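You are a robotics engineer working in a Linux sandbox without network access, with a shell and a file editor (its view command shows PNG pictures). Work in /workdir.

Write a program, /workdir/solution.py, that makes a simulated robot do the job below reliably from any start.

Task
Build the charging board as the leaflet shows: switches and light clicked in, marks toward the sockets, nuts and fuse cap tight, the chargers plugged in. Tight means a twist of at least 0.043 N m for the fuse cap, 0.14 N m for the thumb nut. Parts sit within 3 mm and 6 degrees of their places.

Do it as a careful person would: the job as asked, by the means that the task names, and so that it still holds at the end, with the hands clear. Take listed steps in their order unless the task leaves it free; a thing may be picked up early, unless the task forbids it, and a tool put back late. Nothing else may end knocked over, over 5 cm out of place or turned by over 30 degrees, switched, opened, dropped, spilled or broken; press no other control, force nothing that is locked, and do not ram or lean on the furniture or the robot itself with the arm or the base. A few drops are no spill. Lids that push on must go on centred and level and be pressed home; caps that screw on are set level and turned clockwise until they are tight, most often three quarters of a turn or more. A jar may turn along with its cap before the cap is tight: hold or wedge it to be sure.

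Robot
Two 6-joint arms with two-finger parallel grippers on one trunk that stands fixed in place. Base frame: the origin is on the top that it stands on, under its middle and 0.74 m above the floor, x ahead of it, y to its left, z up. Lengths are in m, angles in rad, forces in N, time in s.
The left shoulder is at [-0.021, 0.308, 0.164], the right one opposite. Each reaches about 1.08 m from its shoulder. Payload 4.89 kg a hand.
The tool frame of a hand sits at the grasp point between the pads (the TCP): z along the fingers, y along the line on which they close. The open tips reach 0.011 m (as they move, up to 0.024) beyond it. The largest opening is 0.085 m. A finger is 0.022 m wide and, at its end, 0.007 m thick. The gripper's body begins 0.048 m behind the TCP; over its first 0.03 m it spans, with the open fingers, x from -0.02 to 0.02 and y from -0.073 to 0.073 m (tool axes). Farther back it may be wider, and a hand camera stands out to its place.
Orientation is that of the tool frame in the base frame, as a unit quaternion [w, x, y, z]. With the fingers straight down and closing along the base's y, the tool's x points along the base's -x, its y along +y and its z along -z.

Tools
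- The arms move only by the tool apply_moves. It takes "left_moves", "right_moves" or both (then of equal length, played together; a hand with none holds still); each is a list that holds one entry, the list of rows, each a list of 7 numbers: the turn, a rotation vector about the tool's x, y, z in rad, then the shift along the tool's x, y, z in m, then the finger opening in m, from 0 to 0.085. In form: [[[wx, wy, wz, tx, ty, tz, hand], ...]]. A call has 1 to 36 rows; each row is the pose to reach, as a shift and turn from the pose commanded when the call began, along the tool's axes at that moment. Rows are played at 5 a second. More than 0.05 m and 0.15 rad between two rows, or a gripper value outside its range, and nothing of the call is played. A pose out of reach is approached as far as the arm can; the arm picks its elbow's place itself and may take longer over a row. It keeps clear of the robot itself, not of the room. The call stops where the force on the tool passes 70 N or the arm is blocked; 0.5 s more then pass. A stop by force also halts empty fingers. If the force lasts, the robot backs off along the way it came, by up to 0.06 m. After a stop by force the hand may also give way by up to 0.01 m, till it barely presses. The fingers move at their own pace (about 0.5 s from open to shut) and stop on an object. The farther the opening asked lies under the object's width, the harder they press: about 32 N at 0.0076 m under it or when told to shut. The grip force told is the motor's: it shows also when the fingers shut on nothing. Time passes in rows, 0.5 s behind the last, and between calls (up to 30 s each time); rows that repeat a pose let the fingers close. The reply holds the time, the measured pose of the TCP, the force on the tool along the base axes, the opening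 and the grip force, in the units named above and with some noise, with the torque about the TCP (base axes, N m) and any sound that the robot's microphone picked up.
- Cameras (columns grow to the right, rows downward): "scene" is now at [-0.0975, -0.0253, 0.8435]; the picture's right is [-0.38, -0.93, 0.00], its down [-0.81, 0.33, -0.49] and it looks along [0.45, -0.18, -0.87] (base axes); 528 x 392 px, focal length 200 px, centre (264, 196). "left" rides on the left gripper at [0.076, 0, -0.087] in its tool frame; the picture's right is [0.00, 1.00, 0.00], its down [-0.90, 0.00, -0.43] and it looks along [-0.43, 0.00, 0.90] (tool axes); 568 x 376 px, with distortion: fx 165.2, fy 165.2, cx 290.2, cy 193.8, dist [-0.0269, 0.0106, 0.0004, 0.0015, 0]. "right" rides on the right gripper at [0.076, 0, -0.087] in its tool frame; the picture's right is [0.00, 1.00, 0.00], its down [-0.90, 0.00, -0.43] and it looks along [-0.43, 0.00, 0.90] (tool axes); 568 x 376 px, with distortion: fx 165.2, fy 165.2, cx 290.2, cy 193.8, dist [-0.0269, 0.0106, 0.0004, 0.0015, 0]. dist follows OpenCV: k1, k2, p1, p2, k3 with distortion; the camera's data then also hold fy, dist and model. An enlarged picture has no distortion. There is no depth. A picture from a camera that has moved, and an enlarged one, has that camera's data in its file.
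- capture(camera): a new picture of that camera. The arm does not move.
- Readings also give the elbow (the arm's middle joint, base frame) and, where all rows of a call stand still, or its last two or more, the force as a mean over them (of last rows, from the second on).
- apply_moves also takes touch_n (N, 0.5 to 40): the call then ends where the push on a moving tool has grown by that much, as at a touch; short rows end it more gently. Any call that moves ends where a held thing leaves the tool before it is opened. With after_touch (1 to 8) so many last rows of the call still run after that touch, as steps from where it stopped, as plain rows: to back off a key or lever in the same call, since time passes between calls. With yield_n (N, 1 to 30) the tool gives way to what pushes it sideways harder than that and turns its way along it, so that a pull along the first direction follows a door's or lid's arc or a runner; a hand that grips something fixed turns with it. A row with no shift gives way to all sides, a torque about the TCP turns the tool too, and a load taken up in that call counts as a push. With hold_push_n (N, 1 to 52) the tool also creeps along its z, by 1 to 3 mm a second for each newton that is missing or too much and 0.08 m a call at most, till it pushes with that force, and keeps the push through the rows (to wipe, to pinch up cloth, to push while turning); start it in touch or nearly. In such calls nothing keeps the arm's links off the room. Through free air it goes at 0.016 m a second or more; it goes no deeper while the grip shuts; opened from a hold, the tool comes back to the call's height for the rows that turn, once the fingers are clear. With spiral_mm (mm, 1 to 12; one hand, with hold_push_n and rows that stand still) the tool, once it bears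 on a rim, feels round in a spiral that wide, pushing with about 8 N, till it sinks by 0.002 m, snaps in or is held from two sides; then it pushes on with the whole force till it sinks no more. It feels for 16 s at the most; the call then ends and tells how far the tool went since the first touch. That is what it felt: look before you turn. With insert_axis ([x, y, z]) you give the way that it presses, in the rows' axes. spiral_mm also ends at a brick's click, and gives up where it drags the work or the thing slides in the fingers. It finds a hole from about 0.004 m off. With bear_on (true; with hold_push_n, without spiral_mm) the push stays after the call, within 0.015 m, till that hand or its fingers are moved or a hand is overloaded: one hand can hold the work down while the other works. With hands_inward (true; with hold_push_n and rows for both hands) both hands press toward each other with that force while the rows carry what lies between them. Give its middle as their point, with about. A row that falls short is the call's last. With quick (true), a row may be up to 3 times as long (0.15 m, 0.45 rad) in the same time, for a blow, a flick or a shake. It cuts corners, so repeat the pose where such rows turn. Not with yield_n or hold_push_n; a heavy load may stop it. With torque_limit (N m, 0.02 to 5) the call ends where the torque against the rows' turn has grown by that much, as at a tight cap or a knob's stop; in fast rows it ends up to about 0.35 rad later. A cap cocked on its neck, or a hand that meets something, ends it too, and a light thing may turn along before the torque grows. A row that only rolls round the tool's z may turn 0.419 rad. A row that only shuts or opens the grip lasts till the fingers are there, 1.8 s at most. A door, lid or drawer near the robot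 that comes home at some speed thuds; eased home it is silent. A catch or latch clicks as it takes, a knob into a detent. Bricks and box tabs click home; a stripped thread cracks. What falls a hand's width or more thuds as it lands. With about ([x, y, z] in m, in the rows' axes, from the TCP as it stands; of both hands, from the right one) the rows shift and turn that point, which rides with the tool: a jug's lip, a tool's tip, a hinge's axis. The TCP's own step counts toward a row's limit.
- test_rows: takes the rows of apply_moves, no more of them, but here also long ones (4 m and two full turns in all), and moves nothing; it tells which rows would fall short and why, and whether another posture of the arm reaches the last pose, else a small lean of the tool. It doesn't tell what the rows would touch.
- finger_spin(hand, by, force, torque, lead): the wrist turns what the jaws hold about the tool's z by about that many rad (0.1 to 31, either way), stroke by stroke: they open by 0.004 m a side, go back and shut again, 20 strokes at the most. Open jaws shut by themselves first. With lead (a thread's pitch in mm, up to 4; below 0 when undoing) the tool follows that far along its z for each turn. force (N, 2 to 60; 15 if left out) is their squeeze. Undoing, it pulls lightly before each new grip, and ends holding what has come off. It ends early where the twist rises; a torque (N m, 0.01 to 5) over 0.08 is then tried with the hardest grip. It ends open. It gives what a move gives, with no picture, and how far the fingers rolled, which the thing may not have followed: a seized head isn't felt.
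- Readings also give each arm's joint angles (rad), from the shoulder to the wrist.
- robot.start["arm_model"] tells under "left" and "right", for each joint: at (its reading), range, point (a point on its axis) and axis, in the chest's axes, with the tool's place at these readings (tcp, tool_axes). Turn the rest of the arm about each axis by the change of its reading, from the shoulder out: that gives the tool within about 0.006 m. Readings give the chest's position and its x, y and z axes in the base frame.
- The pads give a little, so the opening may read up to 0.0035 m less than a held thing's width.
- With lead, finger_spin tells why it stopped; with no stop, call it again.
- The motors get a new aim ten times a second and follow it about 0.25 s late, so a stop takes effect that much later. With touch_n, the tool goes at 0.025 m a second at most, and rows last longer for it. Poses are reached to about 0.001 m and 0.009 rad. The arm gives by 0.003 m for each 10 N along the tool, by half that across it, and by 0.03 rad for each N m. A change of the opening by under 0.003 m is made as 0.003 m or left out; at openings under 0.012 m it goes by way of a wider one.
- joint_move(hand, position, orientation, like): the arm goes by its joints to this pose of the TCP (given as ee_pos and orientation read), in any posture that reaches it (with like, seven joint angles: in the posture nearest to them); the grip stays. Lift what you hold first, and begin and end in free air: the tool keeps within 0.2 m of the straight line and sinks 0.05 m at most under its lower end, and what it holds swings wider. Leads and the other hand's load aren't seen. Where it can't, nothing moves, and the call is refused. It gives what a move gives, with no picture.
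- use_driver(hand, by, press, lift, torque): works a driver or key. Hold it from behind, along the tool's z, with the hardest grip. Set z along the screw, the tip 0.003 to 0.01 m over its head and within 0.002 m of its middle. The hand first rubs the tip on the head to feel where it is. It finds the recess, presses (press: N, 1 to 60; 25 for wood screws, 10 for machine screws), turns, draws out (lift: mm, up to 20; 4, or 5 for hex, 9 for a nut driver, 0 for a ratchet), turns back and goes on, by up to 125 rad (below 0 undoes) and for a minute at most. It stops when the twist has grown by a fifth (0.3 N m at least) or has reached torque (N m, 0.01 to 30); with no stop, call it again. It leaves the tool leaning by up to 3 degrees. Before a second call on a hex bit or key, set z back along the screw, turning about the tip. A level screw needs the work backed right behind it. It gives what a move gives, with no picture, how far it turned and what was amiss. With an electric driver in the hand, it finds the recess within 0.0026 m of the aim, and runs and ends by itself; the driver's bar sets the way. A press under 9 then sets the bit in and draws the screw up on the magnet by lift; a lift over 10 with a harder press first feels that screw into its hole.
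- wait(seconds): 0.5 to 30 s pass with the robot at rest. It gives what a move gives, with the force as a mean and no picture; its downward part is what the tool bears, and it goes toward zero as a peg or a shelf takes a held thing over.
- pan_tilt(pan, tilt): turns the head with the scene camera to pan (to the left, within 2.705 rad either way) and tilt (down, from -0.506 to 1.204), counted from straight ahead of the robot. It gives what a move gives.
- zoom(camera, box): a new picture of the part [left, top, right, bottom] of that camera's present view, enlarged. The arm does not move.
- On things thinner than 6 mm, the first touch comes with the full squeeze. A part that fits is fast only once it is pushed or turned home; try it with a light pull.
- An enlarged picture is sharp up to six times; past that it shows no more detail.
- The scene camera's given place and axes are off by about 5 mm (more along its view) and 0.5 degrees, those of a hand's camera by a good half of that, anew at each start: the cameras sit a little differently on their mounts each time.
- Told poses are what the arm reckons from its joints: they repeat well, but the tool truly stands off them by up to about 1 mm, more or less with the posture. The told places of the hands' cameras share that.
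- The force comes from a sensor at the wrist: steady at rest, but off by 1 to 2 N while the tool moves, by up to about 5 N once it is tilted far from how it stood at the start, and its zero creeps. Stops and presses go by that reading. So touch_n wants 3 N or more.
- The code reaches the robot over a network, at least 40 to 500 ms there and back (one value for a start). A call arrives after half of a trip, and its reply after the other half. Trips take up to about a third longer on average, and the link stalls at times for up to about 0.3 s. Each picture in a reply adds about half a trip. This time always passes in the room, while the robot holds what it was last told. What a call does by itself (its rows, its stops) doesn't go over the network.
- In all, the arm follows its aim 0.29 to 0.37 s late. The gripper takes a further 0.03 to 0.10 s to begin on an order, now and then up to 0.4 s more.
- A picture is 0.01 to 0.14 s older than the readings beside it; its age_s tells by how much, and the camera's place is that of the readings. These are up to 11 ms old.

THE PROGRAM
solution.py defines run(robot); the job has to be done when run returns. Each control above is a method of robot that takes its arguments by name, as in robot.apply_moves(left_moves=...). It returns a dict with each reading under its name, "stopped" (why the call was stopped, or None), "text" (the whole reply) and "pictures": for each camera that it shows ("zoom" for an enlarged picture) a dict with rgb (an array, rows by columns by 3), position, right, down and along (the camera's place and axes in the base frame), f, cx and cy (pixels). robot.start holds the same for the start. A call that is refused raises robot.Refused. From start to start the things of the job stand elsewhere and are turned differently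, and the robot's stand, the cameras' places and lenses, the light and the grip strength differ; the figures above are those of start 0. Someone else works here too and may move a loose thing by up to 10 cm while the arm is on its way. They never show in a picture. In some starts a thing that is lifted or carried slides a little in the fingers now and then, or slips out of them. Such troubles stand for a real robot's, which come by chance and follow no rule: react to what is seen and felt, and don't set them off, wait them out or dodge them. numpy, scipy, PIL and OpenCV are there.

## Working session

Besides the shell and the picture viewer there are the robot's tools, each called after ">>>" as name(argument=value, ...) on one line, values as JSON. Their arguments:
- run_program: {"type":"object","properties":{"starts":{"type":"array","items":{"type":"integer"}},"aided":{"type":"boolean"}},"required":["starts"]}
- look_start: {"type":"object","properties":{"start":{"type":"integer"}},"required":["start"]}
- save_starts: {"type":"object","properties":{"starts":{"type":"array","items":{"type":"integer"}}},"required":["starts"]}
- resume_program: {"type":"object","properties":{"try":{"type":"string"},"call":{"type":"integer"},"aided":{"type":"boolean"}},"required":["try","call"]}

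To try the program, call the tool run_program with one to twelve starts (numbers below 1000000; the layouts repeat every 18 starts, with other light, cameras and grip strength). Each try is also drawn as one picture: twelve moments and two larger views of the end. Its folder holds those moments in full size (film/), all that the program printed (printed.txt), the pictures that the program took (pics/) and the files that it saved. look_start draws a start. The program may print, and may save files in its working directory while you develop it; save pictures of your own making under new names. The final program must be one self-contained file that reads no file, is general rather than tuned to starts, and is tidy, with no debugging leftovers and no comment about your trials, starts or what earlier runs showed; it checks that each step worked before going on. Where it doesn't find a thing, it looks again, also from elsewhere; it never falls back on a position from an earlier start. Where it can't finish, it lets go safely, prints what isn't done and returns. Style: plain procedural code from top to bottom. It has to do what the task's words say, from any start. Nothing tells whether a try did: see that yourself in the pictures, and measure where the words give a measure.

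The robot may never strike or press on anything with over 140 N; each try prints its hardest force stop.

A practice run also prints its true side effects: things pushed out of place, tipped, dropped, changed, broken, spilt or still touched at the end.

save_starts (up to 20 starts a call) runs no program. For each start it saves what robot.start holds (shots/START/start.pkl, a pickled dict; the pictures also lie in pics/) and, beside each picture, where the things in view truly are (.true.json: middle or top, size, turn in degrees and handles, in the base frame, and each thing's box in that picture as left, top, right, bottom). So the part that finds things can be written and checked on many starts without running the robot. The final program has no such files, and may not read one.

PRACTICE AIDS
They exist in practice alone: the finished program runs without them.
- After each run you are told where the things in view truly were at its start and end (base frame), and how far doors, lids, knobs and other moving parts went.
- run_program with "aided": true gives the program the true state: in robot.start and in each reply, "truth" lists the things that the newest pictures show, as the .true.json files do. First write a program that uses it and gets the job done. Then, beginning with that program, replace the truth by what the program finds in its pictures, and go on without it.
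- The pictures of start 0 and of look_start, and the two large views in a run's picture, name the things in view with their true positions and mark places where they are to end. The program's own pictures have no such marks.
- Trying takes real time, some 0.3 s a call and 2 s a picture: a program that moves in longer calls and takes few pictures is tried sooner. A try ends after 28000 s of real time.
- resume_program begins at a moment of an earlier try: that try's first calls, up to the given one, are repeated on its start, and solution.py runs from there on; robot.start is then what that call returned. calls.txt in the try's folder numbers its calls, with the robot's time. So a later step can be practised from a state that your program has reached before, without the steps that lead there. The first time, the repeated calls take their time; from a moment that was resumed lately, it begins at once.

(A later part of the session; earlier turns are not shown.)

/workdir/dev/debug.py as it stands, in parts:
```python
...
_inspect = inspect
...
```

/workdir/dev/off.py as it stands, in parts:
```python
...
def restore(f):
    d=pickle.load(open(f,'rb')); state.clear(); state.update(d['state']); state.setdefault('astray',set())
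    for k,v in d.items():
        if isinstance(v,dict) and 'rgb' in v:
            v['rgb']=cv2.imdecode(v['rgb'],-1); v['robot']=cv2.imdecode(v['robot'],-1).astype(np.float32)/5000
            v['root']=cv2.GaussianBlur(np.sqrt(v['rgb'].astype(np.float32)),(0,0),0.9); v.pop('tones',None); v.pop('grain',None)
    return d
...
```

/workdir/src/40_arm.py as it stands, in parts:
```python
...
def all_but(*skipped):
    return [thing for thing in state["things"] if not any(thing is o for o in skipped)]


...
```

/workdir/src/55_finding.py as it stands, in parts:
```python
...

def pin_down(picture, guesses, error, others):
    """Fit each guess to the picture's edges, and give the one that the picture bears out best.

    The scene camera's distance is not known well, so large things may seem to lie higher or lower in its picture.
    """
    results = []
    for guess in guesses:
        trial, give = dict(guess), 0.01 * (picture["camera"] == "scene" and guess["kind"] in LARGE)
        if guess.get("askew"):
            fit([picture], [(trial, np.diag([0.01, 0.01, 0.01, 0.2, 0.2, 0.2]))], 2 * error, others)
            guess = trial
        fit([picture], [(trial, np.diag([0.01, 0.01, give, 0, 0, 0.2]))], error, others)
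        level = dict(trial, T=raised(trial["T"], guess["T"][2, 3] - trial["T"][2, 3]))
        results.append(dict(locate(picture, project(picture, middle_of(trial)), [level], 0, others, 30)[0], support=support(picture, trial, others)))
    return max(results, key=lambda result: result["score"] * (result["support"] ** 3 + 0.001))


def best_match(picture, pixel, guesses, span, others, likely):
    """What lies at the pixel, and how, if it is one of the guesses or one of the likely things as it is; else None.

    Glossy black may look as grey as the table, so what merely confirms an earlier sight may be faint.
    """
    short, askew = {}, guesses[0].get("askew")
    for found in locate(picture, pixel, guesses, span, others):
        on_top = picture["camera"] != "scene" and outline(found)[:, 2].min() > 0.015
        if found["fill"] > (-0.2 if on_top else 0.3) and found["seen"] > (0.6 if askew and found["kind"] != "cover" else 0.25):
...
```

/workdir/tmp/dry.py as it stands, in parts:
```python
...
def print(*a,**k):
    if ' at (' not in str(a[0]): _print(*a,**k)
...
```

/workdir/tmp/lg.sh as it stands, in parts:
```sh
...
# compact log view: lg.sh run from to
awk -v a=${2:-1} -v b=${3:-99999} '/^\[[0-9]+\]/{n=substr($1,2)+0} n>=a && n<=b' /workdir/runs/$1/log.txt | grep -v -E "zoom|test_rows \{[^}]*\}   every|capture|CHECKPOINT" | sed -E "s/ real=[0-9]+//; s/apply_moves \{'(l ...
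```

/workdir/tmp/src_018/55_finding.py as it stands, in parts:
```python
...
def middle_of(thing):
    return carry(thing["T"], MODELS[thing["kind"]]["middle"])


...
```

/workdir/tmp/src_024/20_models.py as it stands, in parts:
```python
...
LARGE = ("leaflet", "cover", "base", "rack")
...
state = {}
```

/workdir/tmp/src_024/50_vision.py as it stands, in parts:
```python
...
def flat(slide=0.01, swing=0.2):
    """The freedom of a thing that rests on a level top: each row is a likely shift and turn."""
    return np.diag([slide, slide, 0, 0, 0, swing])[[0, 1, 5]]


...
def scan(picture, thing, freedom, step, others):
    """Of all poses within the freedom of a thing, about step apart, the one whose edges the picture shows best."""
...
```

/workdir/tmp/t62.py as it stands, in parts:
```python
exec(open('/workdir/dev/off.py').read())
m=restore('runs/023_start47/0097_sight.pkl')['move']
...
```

View /workdir/runs/025_start60/film.png

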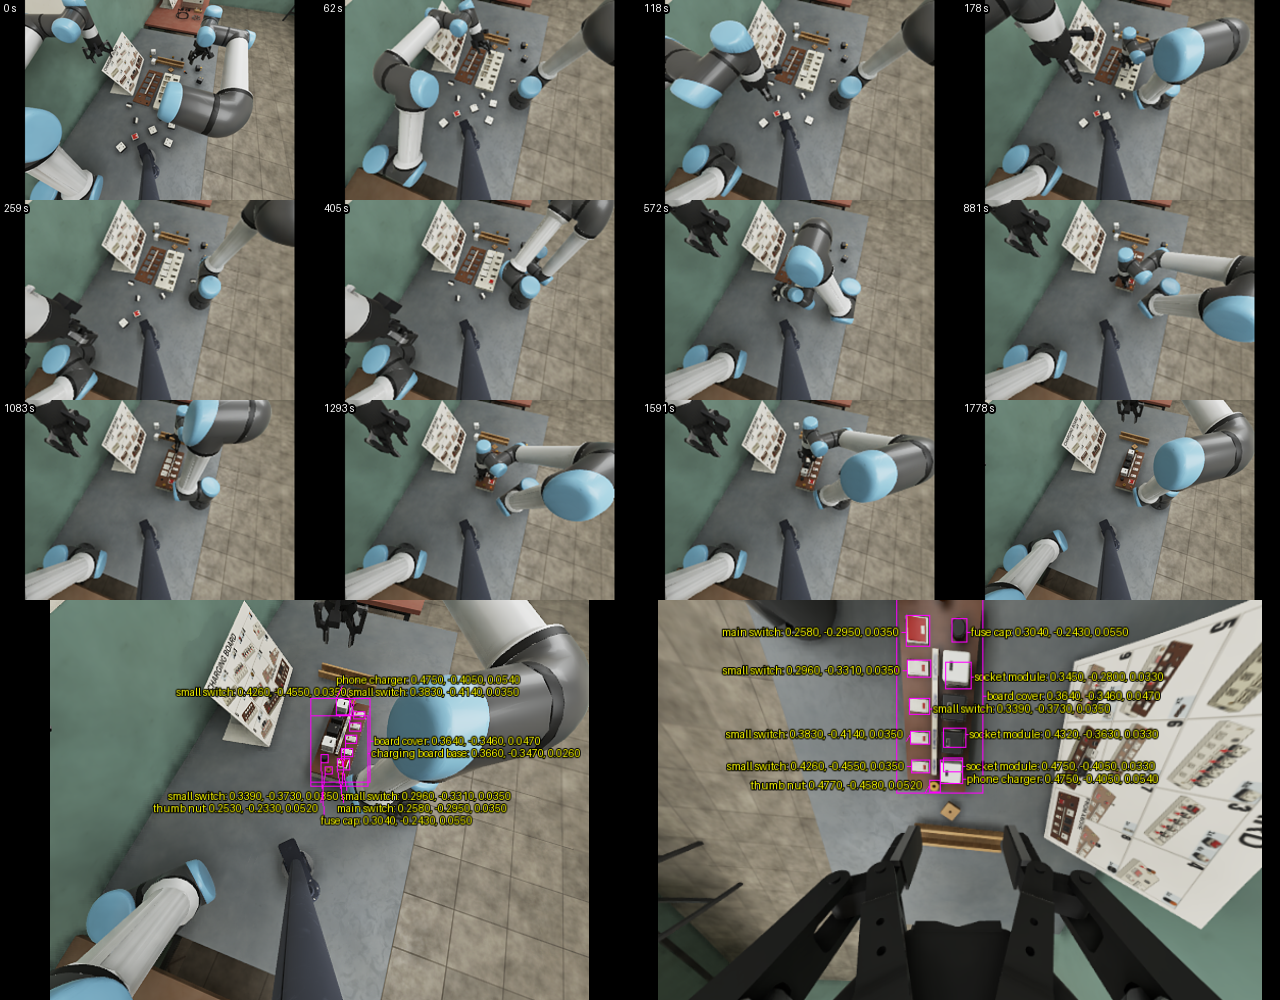

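```bash
cd /workdir && sed -n 770,905p runs/025_start60/log.txt | grep -v -E "zoom|CHECKPOINT" | sed -E "s/ real=[0-9]+//; s/apply_moves \{'(l|r)[a-z]+_moves': ([0-9]+)/\1\2/; s/'//g; s/ +/ /g; s/ M=\[[^]]*\]//" | cut -c1-260
```

```text
 inspect black charger True at [ 0.2833 -0.6162 0.0206] up [ 1. -0. 0.] moved [-0. 2.83 5.13] rot [-14.84 -0. -0. ] sup 0.90
 plan black charger [ 0.2833 -0.6162 0.0206] 2.7s (right, [0.42, -0.8, 0.021], tilt 0, up then 0, w 44 o 60 cost 1.1)
[506] t=1443.0 test_rows {right_moves: 13} every row is in reach
[507] t=1450.6 r8} p=[ 0.277 -0.6086 0.0959] F=[0.1, 0.3, 0.3] o=0.0603 g=0.1 
 inspect black charger True at [ 0.2843 -0.6165 0.0206] up [1. 0. 0.] moved [ 0. 0.5 -0.81] rot [-0.4 0. -0. ] sup 0.82
 plan black charger [ 0.2843 -0.6165 0.0206] 2.4s None
[509] t=1450.6 test_rows {right_moves: 7} every row is in reach
[510] t=1458.5 r3} p=[ 0.2615 -0.6533 0.0928] F=[0.5, 0.6, 0.4] o=0.0 g=23.8 
[511] t=1462.4 r5, touch_n: 5.0} p=[ 0.2635 -0.6542 0.0334] F=[0.2, 0.1, 0.4] o=0.0 g=23.0 
[512] t=1466.3 r4, touch_n: 8.0} p=[ 0.2962 -0.5958 0.0333] F=[-0.2, -0.6, 0.3] o=0.0 g=23.5 
[513] t=1467.6 r1} p=[ 0.2935 -0.6012 0.0332] F=[0.2, 0.4, 0.5] o=0.0 g=23.5 
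[514] t=1469.4 r3} p=[ 0.2934 -0.6006 0.073 ] F=[0.4, 0.5, -0.3] o=0.0 g=23.4 
 nudged black charger [ 0.2843 -0.6165 0.0206] [ 0.3117 -0.5689 0.0206]
 plan black charger [ 0.3117 -0.5689 0.0206] 2.3s (right, [0.46, -0.6, 0.021], tilt 0, up then 0, w 44 o 60 cost 2.2)
[515] t=1469.4 test_rows {right_moves: 19} every row is in reach
[516] t=1478.7 r27} p=[ 0.3055 -0.562 0.1027] F=[0.0, -0.6, 0.5] o=0.0596 g=0.0 
 inspect black charger True at [ 0.3059 -0.5637 0.0206] up [ 1. -0. 0.] moved [-0. 0.81 8.11] rot [19.52 0. 0. ] sup 0.82
 plan black charger [ 0.3059 -0.5637 0.0206] 2.2s None
[518] t=1478.7 test_rows {right_moves: 8} every row is in reach
[519] t=1487.3 r4} p=[ 0.3271 -0.5246 0.0941] F=[-0.1, -0.5, 0.4] o=0.0 g=25.8 
[520] t=1491.4 r6, touch_n: 5.0} p=[ 0.3281 -0.5255 0.0331] F=[0.3, 0.0, 0.8] o=0.0 g=25.5 
[521] t=1495.3 r4, touch_n: 8.0} p=[ 0.2952 -0.5833 0.0332] F=[0.5, 0.4, 0.3] o=0.0 g=25.5 
[522] t=1496.6 r1} p=[ 0.2972 -0.5784 0.033 ] F=[0.1, -0.1, 0.3] o=0.0 g=26.0 
[523] t=1498.3 r3} p=[ 0.2973 -0.5785 0.0729] F=[0.1, 0.5, 0.1] o=0.0 g=25.6 
 nudged black charger [ 0.3059 -0.5637 0.0206] [ 0.2787 -0.6107 0.0206]
 plan black charger [ 0.2787 -0.6107 0.0206] 2.0s (right, [0.34, -0.68, 0.021], tilt 0, up then 0, w 44 o 60 cost -0.3)
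[524] t=1498.3 test_rows {right_moves: 10} every row is in reach
[525] t=1503.0 r5} p=[ 0.2697 -0.6054 0.1026] F=[0.5, 0.2, 0.5] o=0.0603 g=0.0 
 inspect black charger True at [ 0.2714 -0.6117 0.0206] up [1. 0. 0.] moved [ 0. -6.24 5.99] rot [-15.76 -0. -0. ] sup 0.78
 plan black charger [ 0.2714 -0.6117 0.0206] 2.1s None
[527] t=1503.0 test_rows {right_moves: 7} every row is in reach
[528] t=1510.5 r3} p=[ 0.2943 -0.6523 0.0922] F=[0.1, 0.3, 0.6] o=0.0 g=24.6 
[529] t=1514.4 r5, touch_n: 5.0} p=[ 0.2952 -0.6529 0.034 ] F=[0.5, 0.2, 0.7] o=0.0 g=24.6 
[530] t=1518.2 r4, touch_n: 8.0} p=[ 0.2619 -0.5949 0.0328] F=[0.6, -0.3, 0.6] o=0.0 g=21.7 
[531] t=1519.6 r1} p=[ 0.2651 -0.6001 0.0328] F=[0.1, 0.4, 0.3] o=0.0 g=23.9 
[532] t=1521.3 r3} p=[ 0.2647 -0.6002 0.0731] F=[0.1, 0.1, -0.3] o=0.0 g=24.2 
 nudged black charger [ 0.2714 -0.6117 0.0206] [ 0.2439 -0.5641 0.0206]
 plan black charger [ 0.2439 -0.5641 0.0206] 1.8s None
[533] t=1521.3 test_rows {right_moves: 7} every row is in reach
[534] t=1526.0 r6} p=[ 0.2442 -0.5641 0.1506] F=[0.3, -0.1, 0.3] o=0.0847 g=0.1 
 inspect black charger True at [ 0.2449 -0.5677 0.0206] up [1. 0. 0.] moved [ 0. -2.25 -3.26] rot [-4.71 0. -0. ] sup 0.78
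 plan black charger [ 0.2449 -0.5677 0.0206] 2.0s (right, [0.46, -0.6, 0.021], tilt 29, up then 0, w 44 o 60 cost 2.0)
 PRINT trouble: no hand gets at the black charger
 plan black charger [ 0.4542 -0.72 0.0206] 0.7s (right, [0.633, -0.547, 0.03], tilt 38, up then 1, w 44 o 60 cost 3.7)
[536] t=1526.0 test_rows {right_moves: 20} every row is in reach
[537] t=1534.9 r15} p=[ 0.4628 -0.7013 0.0975] F=[0.3, 0.3, 0.4] o=0.0599 g=0.1 
 inspect black charger True at [ 0.455 -0.7206 0.0206] up [1. 0. 0.] moved [ 0. 0.96 -0.17] rot [-0.64 -0. -0. ] sup 0.68
 plan black charger [ 0.455 -0.7206 0.0206] 0.7s (right, [0.633, -0.547, 0.03], tilt 38, up then 1, w 44 o 60 cost 2.1)
[539] t=1534.9 test_rows {right_moves: 6} every row is in reach
[540] t=1542.1 r6, touch_n: 5.0} p=[ 0.4634 -0.7029 0.027 ] F=[0.4, 0.4, 1.4] o=0.0599 g=0.1 
[541] t=1544.3 r1} p=[ 0.4635 -0.7029 0.0273] F=[-0.1, 0.2, 1.3] o=0.044 g=31.8 
 took black charger in hand [-0.08 -0.3 0.18] rot [ 0. -0.02 -0.01] sup 0.77 
[543] t=1544.3 test_rows {right_moves: 28} every row is in reach
[544] t=1551.6 r23} p=[ 0.6353 -0.5519 0.1255] F=[0.5, 1.1, 0.3] o=0.044 g=31.3 
 sight black charger in hand [ 0.05 -0.02 -0.01] rot [-0. 0.01 0.06] sup 0.73 carrier moved [-0.37 1.07 0. ] rot [0. 0. 0.12] sup 0.98
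[546] t=1556.8 r6, touch_n: 3.0} p=[ 0.6339 -0.5523 0.0551] F=[1.0, 1.7, 1.8] o=0.044 g=31.4 STOP stopped in row 6 (right hand): the force on the tool changed by as much as was asked; the commanded pose now lies on the rows line, as far along as the tool got s
 off [-0.43 -1.26 -0.48] rot [0.22 0.11 0.52]
[547] t=1558.3 r1} p=[ 0.6339 -0.5523 0.0551] F=[0.9, 1.5, 1.3] o=0.0559 g=0.0 
[548] t=1560.0 r3} p=[ 0.6338 -0.5522 0.0995] F=[1.0, 1.5, 0.5] o=0.0559 g=0.0 
 plan black charger [ 0.6325 -0.5461 0.0359] 0.1s (right, FINAL, tilt 0, up then 1, w 44 o 60 cost 6.5)
[549] t=1560.0 test_rows {right_moves: 13} every row is in reach
[550] t=1563.9 r10} p=[ 0.6326 -0.5463 0.0952] F=[0.5, 0.2, 0.7] o=0.0599 g=0.1 
 inspect black charger True at [ 0.632 -0.5467 0.0359] up [0. 0. 1.] moved [ 0.32 -0.6 -0. ] rot [0. 0. 0.41] sup 0.94
 plan black charger [ 0.632 -0.5467 0.0359] 0.1s (right, FINAL, tilt 0, up then 1, w 44 o 60 cost 5.5)
[552] t=1563.9 test_rows {right_moves: 4} every row is in reach
[553] t=1569.2 r4, touch_n: 5.0} p=[ 0.6314 -0.5466 0.0636] F=[0.3, 0.3, 1.0] o=0.0599 g=0.1 
[554] t=1571.4 r1} p=[ 0.6315 -0.5466 0.064 ] F=[0.3, 0.1, 0.9] o=0.044 g=31.8 
 took black charger in hand [-0.02 -0.33 -0.08] rot [ 0.03 0.08 -0.01] sup 0.81 
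[556] t=1571.4 test_rows {right_moves: 16} every row is in reach
[557] t=1576.7 r14} p=[ 0.3871 -0.324 0.135 ] F=[0.6, 0.3, 0.0] o=0.044 g=31.8 
 sight black charger in hand [ 0. 0.02 -0.01] rot [-0. 0.05 -0.02] sup 0.87 carrier moved [-0.33 -0.04 0. ] rot [ 0. 0. -0.45] sup 0.79
[559] t=1580.5 r4, touch_n: 5.0} p=[ 0.3885 -0.3224 0.1069] F=[0.2, 0.0, 0.3] o=0.044 g=31.8 
 sight black charger in hand [ 0.03 0.05 -0.01] rot [-0.03 0.05 0.07] sup 0.87 carrier moved [-0.14 0.09 0. ] rot [ 0. 0. -0.09] sup 0.77
[561] t=1583.8 r4, touch_n: 4.0} p=[ 0.3885 -0.3219 0.0928] F=[0.3, 0.3, -3.9] o=0.044 g=31.6 STOP stopped in row 3 (right hand): the force on the tool changed by as much as was asked; the commanded pose now lies on the rows line, as far along as the tool got 
 off [-0.7 -0.23 10.82] rot [-0.19 0.34 -0.06]
[562] t=1587.0 r10, hold_push_n: np.float64(30.0), insert_axis: [-0.0029623402487965484, 0.0033526485923879856, 0.9999899920937539]} p=[ 0.3889 -0.3221 0.0807] F=[-7.7, 0.1, 27.9] o=0.044 g=31.8 heard: snap
 off [-0.25 -0.16 -1.28] rot [-0.29 0.3 0.08]
[563] t=1589.4 r1} p=[ 0.3887 -0.3222 0.0809] F=[0.2, 0.1, 1.0] o=0.0488 g=0.0 
[564] t=1591.1 r3} p=[ 0.3886 -0.3223 0.1164] F=[0.1, 0.4, -0.2] o=0.0488 g=0.0 
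[565] t=1592.8 r3} p=[ 0.3886 -0.3222 0.1263] F=[0.0, 0.3, 0.0] o=0.0599 g=0.0 
 proud black charger 1.3 sup 0.96 
 STEP 17 (black charger, (60, 33, 48))
 PRINT black charger at (60, 33) mm
 plan black charger [ 0.2449 -0.5677 0.0206] 2.6s (right, [0.66, -0.76, 0.021], tilt 29, up then 0, w 44 o 60 cost 4.9)
[567] t=1592.8 test_rows {right_moves: 13} every row is in reach
[568] t=1599.7 r8} p=[ 0.2399 -0.5624 0.099 ] F=[0.9, 1.0, -0.1] o=0.0599 g=0.1 
 inspect black charger True at [ 0.2445 -0.567 0.0206] up [1. 0. 0.] moved [0. 0.17 0.73] rot [0.29 0. 0. ] sup 0.97
 plan black charger [ 0.2445 -0.567 0.0206] 2.6s (right, [0.34, -0.6, 0.021], tilt 46, up then 0, w 44 o 60 cost 1.4)
[570] t=1599.7 test_rows {right_moves: 9} every row is in reach
[571] t=1606.3 r4} p=[ 0.2419 -0.5645 0.0998] F=[0.6, 1.3, 0.7] o=0.0599 g=0.0 
 inspect black charger True at [ 0.2438 -0.5664 0.0206] up [ 1. -0. 0.] moved [ 0. -0.12 0.96] rot [0.15 0. 0. ] sup 0.93
 plan black charger [ 0.2438 -0.5664 0.0206] 2.3s (right, [0.34, -0.6, 0.021], tilt 46, up then 0, w 44 o 60 cost 1.2)
[573] t=1606.3 test_rows {right_moves: 6} every row is in reach
[574] t=1615.0 r6, touch_n: 5.0} p=[ 0.241 -0.563 0.0306] F=[1.2, 1.5, 0.5] o=0.0599 g=0.1 
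[575] t=1617.7 r1} p=[ 0.241 -0.563 0.0307] F=[1.2, 1.3, 0.8] o=0.044 g=31.5 
 took black charger in hand [-0.25 -0.07 -0.43] rot [0.01 0.01 0.05] sup 0.89 
[577] t=1617.7 test_rows {right_moves: 19} every row is in reach
[578] t=1622.6 r13} p=[ 0.3395 -0.5897 0.1105] F=[0.3, 0.8, 0.0] o=0.044 g=31.9 
 sight black charger in hand [-0.07 0.12 0. ] rot [0.01 0. 0.09] sup 0.82 
[580] t=1628.3 r7, touch_n: 3.0} p=[ 0.3392 -0.5888 0.0312] F=[0.8, 1.0, 2.5] o=0.044 g=31.6 STOP stopped in row 7 (right hand): the force on the tool changed by as much as was asked; the commanded pose now lies on the rows line, as far along as the tool got s
 off [ 0.29 -0.76 0.51] rot [-0.01 -0.05 0.08]
[581] t=1629.8 r1} p=[ 0.3392 -0.5888 0.0311] F=[0.8, 0.7, 0.8] o=0.0559 g=0.0 
[582] t=1631.6 r3} p=[ 0.3391 -0.5891 0.0759] F=[0.6, 0.7, 0.4] o=0.0559 g=0.0 
 plan black charger [ 0.34 -0.5941 0.0206] 0.8s (right, [0.604, -0.574, 0.03], tilt 30, up then 1, w 44 o 60 cost 3.5)
[583] t=1631.6 test_rows {right_moves: 22} every row is in reach
[584] t=1637.4 r17} p=[ 0.3403 -0.5759 0.0999] F=[0.3, -0.2, 0.9] o=0.0599 g=0.1 
 inspect black charger False at [ 0.34 -0.5941 0.0206] up [1. 0. 0.] moved [0. 0. 0.] rot [0. 0. 0.] sup 0.60
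 found [(black charger, [0.34, -0.594, 0.022])]
 PRINT trouble: the black charger is not where it was seen
 plan black charger [ 0.3401 -0.594 0.0225] 0.7s (right, [0.618, -0.56, 0.03], tilt 37, up then 1, w 44 o 60 cost 1.8)
[587] t=1637.4 test_rows {right_moves: 7} every row is in reach
[588] t=1652.2 r2} p=[ 0.3393 -0.5744 0.0988] F=[0.2, 0.1, 1.2] o=0.0599 g=0.0 
 inspect black charger True at [ 0.3401 -0.5936 0.0225] up [1. 0. 0.] moved [0.11 0.03 0.45] rot [ 0.31 -0.76 -0.21] sup 0.98
 plan black charger [ 0.3401 -0.5936 0.0225] 0.7s (right, [0.604, -0.574, 0.03], tilt 30, up then 1, w 44 o 60 cost 2.0)
[590] t=1652.2 test_rows {right_moves: 7} every row is in reach
[591] t=1659.3 r7, touch_n: 5.0} p=[ 0.3389 -0.5744 0.032 ] F=[0.1, 0.1, 0.8] o=0.0599 g=0.0 
```

```bash
cd /workdir && F='s/ real=[0-9]+//; s/ +/ /g; s/ M=\[[^]]*\]//'; sed -n '218,262p;498,535p' runs/025_start57/log.txt | grep -v -E "zoom|CHECKPOINT|every row" | sed -E "$F" | cut -c1-220
```

```text
 proud socket 0.4 sup 0.99 
 STEP 4 ('main switch', (-112, -37, 18))
 PRINT main switch at (-112, -37) mm
 plan main switch [ 0.1051 -0.0107 0.017 ] 0.1s ('right', 'FINAL', 'tilt 0', 'up then 1', 'w 38 o 54 cost 12.3')
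[151] t=261.8 apply_moves {'right_moves': 15} p=[ 0.1055 -0.0106 0.0949] F=[0.3, 0.6, 0.1] o=0.0545 g=0.1 
 inspect main switch False at [ 0.1051 -0.0107 0.017 ] up [0. 0. 1.] moved [0. 0. 0.] rot [0. 0. 0.] sup 0.15
 found []
 PRINT trouble: the main switch is not where it was seen
[155] t=287.6 apply_moves {'right_moves': 3} p=[ 0.1053 -0.011 0.1596] F=[-0.4, 0.0, 0.3] o=0.0853 g=0.1 
 found []
 plan main switch [ 0.1017 -0.0088 0.017 ] 0.1s ('right', 'FINAL', 'tilt 0', 'up then 1', 'w 38 o 54 cost 12.2')
[159] t=300.4 apply_moves {'right_moves': 3} p=[ 0.101 -0.0085 0.094 ] F=[0.1, 0.5, 0.4] o=0.0545 g=0.1 
 inspect main switch False at [ 0.1017 -0.0088 0.017 ] up [0. 0. 1.] moved [0. 0. 0.] rot [0. 0. 0.] sup 0.56
 found []
 PRINT trouble: the main switch is not where it was seen
[162] t=330.0 pan_tilt {'pan': -0.5013794506614457, 'tilt': 1.2} 
[164] t=331.6 apply_moves {'left_moves': 3} p=[0.1903 0.1682 0.4996] F=[-0.3, -0.3, -0.1] o=0.0603 g=0.2 
[166] t=335.7 apply_moves {'right_moves': 15} p=[ 0.3762 -0.1392 0.5004] F=[0.0, 0.4, -0.1] o=0.0545 g=0.0 
[167] t=335.7 capture {'camera': 'scene'} 
 survey missing {'main switch': 1}
[175] t=347.8 apply_moves {'left_moves': 10} p=[ 0.1024 -0.009 0.1608] F=[-0.1, 0.2, 0.6] o=0.0853 g=0.0 
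 found []
 plan main switch [ 0.1025 -0.0094 0.017 ] 0.1s ('left', 'FINAL', 'tilt 0', 'up then 1', 'w 38 o 54 cost 13.8')
 STEP 9 ('pilot light', (-157, -45, 18))
 PRINT pilot light at (-157, -45) mm
 plan pilot light [ 0.6055 -0.404 0.0069] 0.4s ('right', [0.26, -0.12, 0.0], 'tilt 30', 'up then 1', 'w 14 o 30 cost 8.7')
[334] t=622.0 apply_moves {'right_moves': 16} p=[ 0.5991 -0.4084 0.1015] F=[-2.3, -0.9, 0.4] o=0.0448 g=0.0 
 inspect pilot light True at [ 0.6057 -0.4024 0.0069] up [1. 0. 0.] moved [ 0. 1.1 -1.08] rot [-0.43 0. -0. ] sup 1.00
 plan pilot light [ 0.6057 -0.4024 0.0069] 0.4s ('right', [0.26, -0.12, 0.0], 'tilt 30', 'up then 1', 'w 14 o 30 cost 7.7')
[337] t=627.1 apply_moves {'right_moves': 6, 'touch_n': 5.0} p=[ 0.5988 -0.4072 0.0298] F=[-1.2, -0.9, 0.4] o=0.0295 g=0.0 
[338] t=628.2 apply_moves {'right_moves': 1} p=[ 0.5987 -0.4072 0.0298] F=[-1.4, -0.7, -0.2] o=0.0 g=35.4 
[339] t=629.4 apply_moves {'right_moves': 1} p=[ 0.5988 -0.4072 0.0297] F=[-1.4, -0.9, 0.0] o=0.03 g=0.1 
[340] t=630.5 apply_moves {'right_moves': 2} p=[ 0.5983 -0.4071 0.0697] F=[-1.7, -1.0, -0.3] o=0.03 g=0.0 
 PRINT trouble: the fingers missed the pilot light
 plan pilot light [ 0.6057 -0.4024 0.0069] 0.4s ('right', [0.26, -0.12, 0.0], 'tilt 30', 'up then 1', 'w 14 o 30 cost 7.6')
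[342] t=632.9 apply_moves {'right_moves': 5} p=[ 0.5998 -0.4067 0.1002] F=[-1.2, -0.9, 0.0] o=0.0448 g=0.1 
 inspect pilot light False at [ 0.6057 -0.4024 0.0069] up [1. 0. 0.] moved [0. 0. 0.] rot [0. 0. 0.] sup 0.00
 found [('pilot light', [0.672, -0.437, 0.007])]
 PRINT trouble: the pilot light is not where it was seen
[345] t=638.7 pan_tilt {'pan': -0.4729420304606908, 'tilt': 1.2} 
[347] t=640.2 apply_moves {'left_moves': 3} p=[0.3142 0.0832 0.5004] F=[-0.2, 0.6, 0.2] o=0.0496 g=0.1 
[349] t=648.3 apply_moves {'right_moves': 34} p=[-0.4149 -0.7266 0.3495] F=[-0.2, 0.1, 0.5] o=0.0448 g=0.0 
[350] t=648.3 capture {'camera': 'scene'} 
 survey missing {}
 plan pilot light [ 0.6722 -0.4374 0.0069] 1.1s ('right', [0.62, -0.4, 0.007], 'tilt 29', 'up then 0', 'w 14 o 23 cost 12.5')
```

```bash
cd /workdir && ls runs/025_start57/*.jpg | sed -n 18,34p; grep -B8 -A6 "trouble: the black charger is not" runs/025_start59/log.txt | grep -v -E "zoom|every row" | cut -c1-200; grep -B5 -A6 "trouble: the socket is not" runs/025_start60/log.txt | grep -v -E "zoom|every row" | cut -c1-200; cat tmp/mont.py
```

```text
runs/025_start57/0091_sight.jpg
runs/025_start57/0097_done.jpg
runs/025_start57/0100_inspect.jpg
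runs/025_start57/0104_took.jpg
runs/025_start57/0107_sight.jpg
runs/025_start57/0109_sight.jpg
runs/025_start57/0115_done.jpg
runs/025_start57/0129_adjust.jpg
runs/025_start57/0134_inspect.jpg
runs/025_start57/0138_took.jpg
runs/025_start57/0141_sight.jpg
runs/025_start57/0143_sight.jpg
runs/025_start57/0149_done.jpg
runs/025_start57/0152_inspect.jpg
runs/025_start57/0153_wide.jpg
runs/025_start57/0157_wide.jpg
runs/025_start57/0160_inspect.jpg
    PRINT black charger at (0, 33) mm
    plan black charger [ 0.5543 -0.7081  0.0506] 0.4s ('right', [0.626, -0.627, 0.03], 'tilt 45', 'up then 1', 'w 44 o 60 cost 3.5')
[456] t=1138.7 real=2792 apply_moves {'right_moves': 15} p=[ 0.5392 -0.694   0.1073] F=[1.7, 0.9, 1.2] M=[0.15, 0.19, -0.12] o=0.0599 g=0.1  
    inspect black charger False at [ 0.5543 -0.7081  0.0506] up [1. 0. 0.] moved [0. 0. 0.] rot [0. 0. 0.] sup 0.23
    found [('black charger', [0.549, -0.703, 0.036])]
    PRINT   trouble: the black charger is not where it was seen
    plan black charger [ 0.5491 -0.7032  0.0359] 0.1s ('right', 'FINAL', 'tilt 0', 'up then 1', 'w 44 o 60 cost 6.9')
[460] t=1148.9 real=2812 apply_moves {'right_moves': 8} p=[ 0.5492 -0.703   0.0932] F=[1.1, -0.8, 0.5] M=[0.12, 0.16, -0.03] o=0.0599 g=0.0  
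    inspect black charger True at [ 0.5482 -0.7028  0.0359] up [0. 0. 1.] moved [-0.91 -0.4   0.  ] rot [ 0.    0.   -0.44] sup 0.96
    plan black charger [ 0.5482 -0.7028  0.0359] 0.1s ('right', 'FINAL', 'tilt 0', 'up then 1', 'w 44 o 60 cost 6.2')
[44] t=111.6 real=231 apply_moves {'left_moves': 8} p=[ 0.1383 -0.1007  0.1031] F=[0.2, -0.9, 0.3] M=[0.13, 0.02, 0.0] o=0.0599 g=0.0  
    inspect socket False at [ 0.1384 -0.1014  0.015 ] up [0. 0. 1.] moved [0. 0. 0.] rot [0. 0. 0.] sup 0.01
    found [('socket', [0.109, -0.032, 0.015])]
    PRINT   trouble: the socket is not where it was seen
    plan socket [ 0.0192 -0.1552  0.015 ] 0.1s ('right', 'FINAL', 'tilt 0', 'up then 1', 'w 44 o 60 cost 18.3')
[48] t=117.8 real=240 apply_moves {'left_moves': 8} p=[0.1618 0.0103 0.3515] F=[-0.2, -0.1, -0.3] M=[0.0, -0.04, -0.01] o=0.0599 g=0.0  
[50] t=125.8 real=248 apply_moves {'right_moves': 32} p=[ 0.278  -0.2623  0.1806] F=[0.4, -0.2, 0.3] M=[0.01, 0.03, 0.03] o=0.0851 g=0.0  
import sys, numpy as np
from PIL import Image
out=sys.argv[1]; n=int(sys.argv[2]); fs=sys.argv[3:]
ims=[Image.open(f).convert('RGB') for f in fs]
w=max(i.width for i in ims); h=max(i.height for i in ims)
M=Image.new('RGB',(w*n,h*((len(ims)+n-1)//n)))
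for k,i in enumerate(ims): M.paste(i,((k%n)*w,(k//n)*h))
M.save(out)
```

```bash
cd /workdir && ls runs/025_start57/01[5-8]*.jpg runs/025_start60/058*.jpg; python tmp/mont.py tmp/m.png 2 runs/025_start57/0152_inspect.jpg runs/025_start57/0153_wide.jpg runs/025_start57/0160_inspect.jpg runs/025_start60/0585_inspect.jpg
```

```text
runs/025_start57/0152_inspect.jpg
runs/025_start57/0153_wide.jpg
runs/025_start57/0157_wide.jpg
runs/025_start57/0160_inspect.jpg
runs/025_start57/0161_wide.jpg
runs/025_start57/0173_survey.jpg
runs/025_start57/0177_wide.jpg
runs/025_start57/0180_inspect.jpg
runs/025_start57/0184_took.jpg
runs/025_start57/0187_sight.jpg
runs/025_start57/0189_sight.jpg
runs/025_start60/0585_inspect.jpg
runs/025_start60/0586_wide.jpg
runs/025_start60/0589_inspect.jpg
```

View /workdir/tmp/m.png

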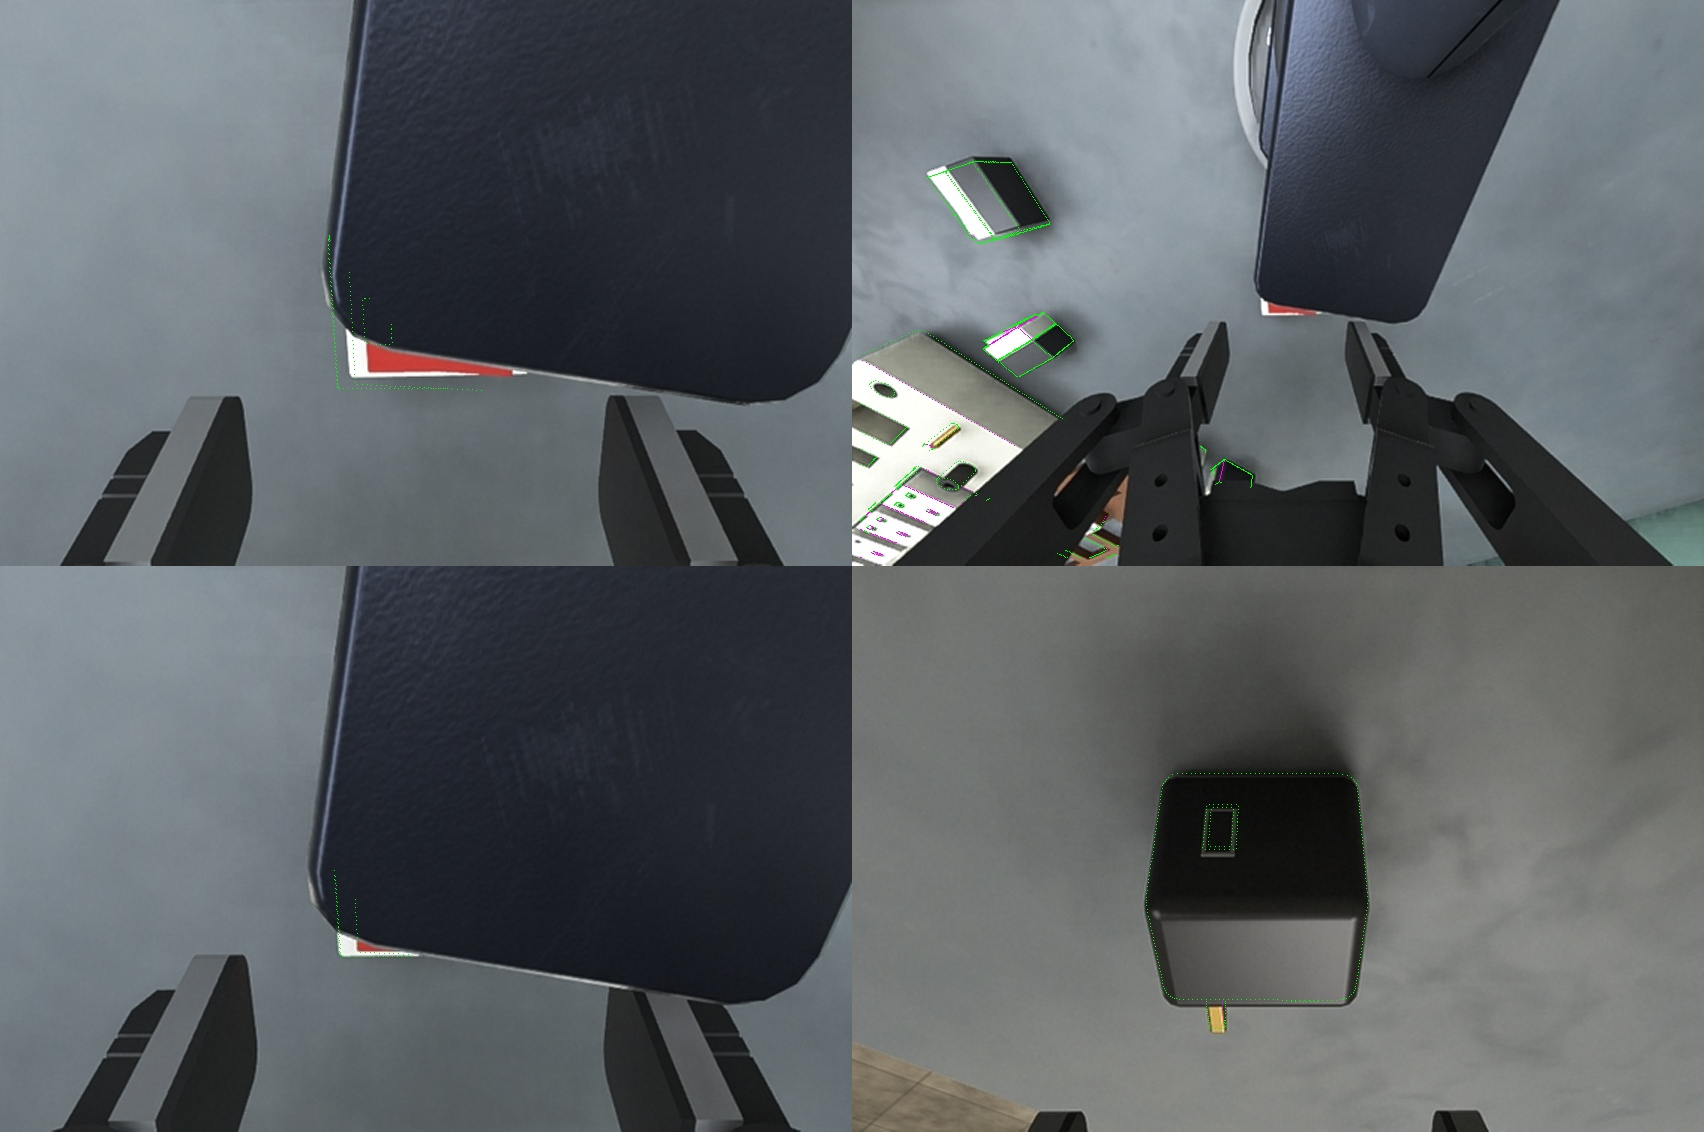

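```bash
cd /workdir && export OMP_NUM_THREADS=1 OPENBLAS_NUM_THREADS=1 && grep -h "^    inspect" runs/025*/log.txt runs/024*/log.txt | sed -E 's/ (True|False) at.* sup / \1 /' | awk '{k=$2" "$3; if ($3=="True"||$3=="False") k=$2; s=$NF; if ($(NF-1)=="True") a[k]=a[k]" "s} END{for(k in a) print k, a[k]}' | python -c "
import sys,numpy as np
for l in sys.stdin:
    w=l.split(); v=np.array([float(x) for x in w if x[0] in '01']); print([x for x in w if x[0] not in '01'],len(v),np.sort(v)[:8],np.median(v))
"
cat > tmp/t63.py <<'EOF'
exec(open('/workdir/dev/off.py').read())
cv2.setNumThreads(1)
src=open('/workdir/src/55_finding.py').read()
a=src.index('def pin_down'); b=src.index('def best_match')
def version(g): exec(src[a:b].replace('0.01 * (picture["camera"] == "scene" and guess["kind"] in LARGE)',f'0.01 * (picture["camera"] == "scene" and guess["kind"] in LARGE) + {g}'),globals())
for f in sorted(glob.glob('runs/025_start*/*_inspect.pkl')):
    d=restore(f); th=d['before'][d['index']]
    if th['kind'] not in sys.argv[1:]: continue
    out=[]
    for g in (0,0.0005,0.001):
        version(g); state['things']=list(d['before']); others=all_but(th); p=d['picture']
        r=pin_down(p,[dict(th,T=scan(p,th,flat(0.012,0.15),0.002,others))],0.003,others); r=pin_down(p,[r],0.002,others)
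        out.append('%.2f %s'%(r['support'],(middle_of(r)*1e3).round(1)))
    print(f[5:-12],th['kind'],*out,flush=True)
EOF
python tmp/t63.py "black charger" "fuse cap"
```

```text
['stand'] 8 [0.81 0.82 0.82 0.87 0.88 0.9  0.9  0.9 ] 0.875
['black', 'charger'] 51 [0.67 0.68 0.78 0.78 0.78 0.79 0.79 0.8 ] 0.94
['socket'] 41 [0.9  0.91 0.91 0.91 0.93 0.96 0.96 0.97] 0.98
['main', 'switch'] 8 [0.97 0.97 0.98 0.98 0.99 0.99 0.99 0.99] 0.985
['thumb', 'nut'] 25 [0.79 0.88 0.89 0.93 0.93 0.93 0.94 0.94] 0.96
['pilot', 'light'] 19 [0.98 0.98 0.99 0.99 0.99 0.99 1.   1.  ] 1.0
['fuse', 'cap'] 10 [0.96 0.96 0.97 0.97 0.97 0.97 0.98 0.98] 0.97
['cover'] 8 [0.92 0.93 0.93 0.94 0.95 0.95 0.95 0.96] 0.945
['small', 'switch'] 75 [0.83 0.84 0.86 0.87 0.87 0.87 0.88 0.89] 0.97
['white', 'charger'] 32 [0.81 0.83 0.84 0.84 0.85 0.85 0.85 0.9 ] 0.975
025_start55/0411 fuse cap 0.97 [ 678.4 -327.4    9.5] 0.97 [ 678.4 -327.4    9.5] 0.98 [ 678.4 -327.4    9.5]
025_start55/0464 black charger 0.95 [ 576.5 -638.9   35.9] 0.97 [ 576.5 -638.9   35.9] 0.98 [ 576.6 -639.1   35.9]
025_start55/0482 black charger 0.94 [ 426.8 -749.9   20.6] 0.94 [ 426.8 -749.9   20.6] 0.94 [ 426.8 -749.9   20.6]
025_start55/0495 black charger 0.99 [ 579.6 -608.1   35.9] 0.99 [ 579.5 -608.    35.9] 0.97 [ 579.4 -608.    35.9]
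025_start57/0498 fuse cap 0.97 [ 248.1 -405.4    9.5] 0.97 [ 248.1 -405.4    9.5] 0.97 [ 248.1 -405.4    9.5]
025_start57/0551 black charger 0.98 [ 354.3 -546.5   20.6] 1.00 [ 354.2 -546.6   20.6] 1.00 [ 354.2 -546.6   20.6]
025_start57/0564 black charger 0.80 [ 374.2 -677.4   20.6] 0.96 [ 374.5 -677.4   20.6] 0.99 [ 374.9 -677.5   20.6]
025_start57/0577 black charger 0.92 [ 575.6 -610.7   35.9] 0.91 [ 575.6 -610.8   35.9] 0.95 [ 575.7 -610.7   35.9]
025_start57/0595 black charger 0.99 [ 428.3 -601.9   20.6] 1.00 [ 428.3 -602.    20.6] 1.00 [ 428.3 -602.    20.6]
025_start57/0608 black charger 0.99 [ 659.7 -527.1   35.9] 1.00 [ 659.8 -527.1   35.9] 0.99 [ 659.8 -527.2   35.9]
025_start59/0404 fuse cap 0.99 [ 594.4 -475.2    9.5] 0.99 [ 594.4 -475.2    9.5] 0.98 [ 594.4 -475.2    9.5]
025_start59/0457 black charger 0.34 [ 548.7 -698.9   50.6] 0.35 [ 548.7 -698.9   50.6] 0.46 [ 547.5 -698.5   50.6]
025_start59/0461 black charger 0.96 [ 548.2 -702.8   35.9] 0.97 [ 548.5 -703.1   35.9] 1.00 [ 548.4 -702.9   35.9]
025_start59/0479 black charger 0.80 [ 725.6 -604.    20.6] 0.83 [ 725.4 -604.    20.6] 0.95 [ 725.1 -604.3   20.6]
025_start59/0492 black charger 0.71 [ 624.  -476.1   20.6] 0.99 [ 623.7 -476.8   20.6] 0.98 [ 623.7 -476.8   20.6]
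025_start59/0506 black charger 0.89 [ 642.  -616.1   35.9] 0.91 [ 642.  -616.1   35.9] 0.96 [ 642.2 -616.1   35.9]
025_start59/0509 black charger 0.96 [ 642.4 -615.5   35.9] 0.97 [ 642.5 -615.5   35.9] 0.96 [ 642.5 -615.6   35.9]
025_start60/0425 fuse cap 0.98 [ 634.6 -658.6    9.5] 1.00 [ 634.6 -658.6    9.5] 1.00 [ 634.6 -658.6    9.5]
025_start60/0478 black charger 0.87 [ 341.  -647.9   20.6] 0.85 [ 340.9 -648.    20.6] 1.00 [ 341.2 -648.3   20.6]
025_start60/0481 black charger 0.92 [ 340.9 -647.5   20.6] 0.92 [ 340.9 -647.5   20.6] 0.95 [ 341.  -647.6   20.6]
025_start60/0484 black charger 0.98 [ 341.3 -648.3   20.6] 0.98 [ 341.4 -648.3   20.6] 0.98 [ 341.4 -648.3   20.6]
025_start60/0493 black charger 0.21 [ 333.  -590.3   20.6] 0.20 [ 333.  -590.4   20.6] 0.20 [ 333.  -590.4   20.6]
025_start60/0496 black charger 0.90 [ 332.  -595.4   20.6] 0.92 [ 332.  -595.4   20.6] 0.94 [ 332.1 -595.4   20.6]
025_start60/0505 black charger 0.90 [ 283.3 -616.2   20.6] 0.91 [ 283.3 -616.2   20.6] 0.93 [ 283.4 -616.2   20.6]
025_start60/0508 black charger 0.82 [ 284.3 -616.5   20.6] 0.93 [ 284.8 -617.2   20.6] 0.96 [ 284.9 -617.1   20.6]
025_start60/0517 black charger 0.43 [ 306.6 -562.    20.6] 0.42 [ 306.6 -562.    20.6] 0.43 [ 306.6 -562.    20.6]
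025_start60/0526 black charger 0.78 [ 271.3 -611.6   20.6] 0.78 [ 271.3 -611.6   20.6] 0.90 [ 271.2 -611.5   20.6]
025_start60/0535 black charger 0.78 [ 244.9 -567.7   20.6] 0.79 [ 244.9 -567.7   20.6] 0.87 [ 244.8 -567.5   20.6]
025_start60/0538 black charger 0.68 [ 455.  -720.6   20.6] 1.00 [ 454.9 -721.2   20.6] 1.00 [ 454.9 -721.3   20.6]
025_start60/0551 black charger 0.86 [ 632.2 -547.1   35.9] 0.88 [ 632.2 -547.1   35.9] 0.96 [ 632.3 -546.9   35.9]
025_start60/0569 black charger 0.97 [ 244.5 -567.    20.6] 0.98 [ 244.5 -567.    20.6] 0.98 [ 244.6 -567.    20.6]
025_start60/0572 black charger 0.93 [ 243.8 -566.4   20.6] 0.94 [ 243.9 -566.3   20.6] 0.97 [ 243.9 -566.3   20.6]
025_start60/0585 black charger 0.64 [ 339.7 -595.2   20.6] 0.73 [ 339.8 -595.3   20.6] 1.00 [ 340.1 -595.9   20.6]
025_start60/0589 black charger 0.98 [ 340.1 -593.6   22.5] 0.98 [ 340.1 -593.6   22.5] 0.98 [ 340.1 -593.6   22.5]
025_start60/0602 black charger 0.88 [ 603.7 -574.3   35.9] 0.94 [ 603.7 -574.2   35.9] 0.94 [ 603.8 -574.1   35.9]
```

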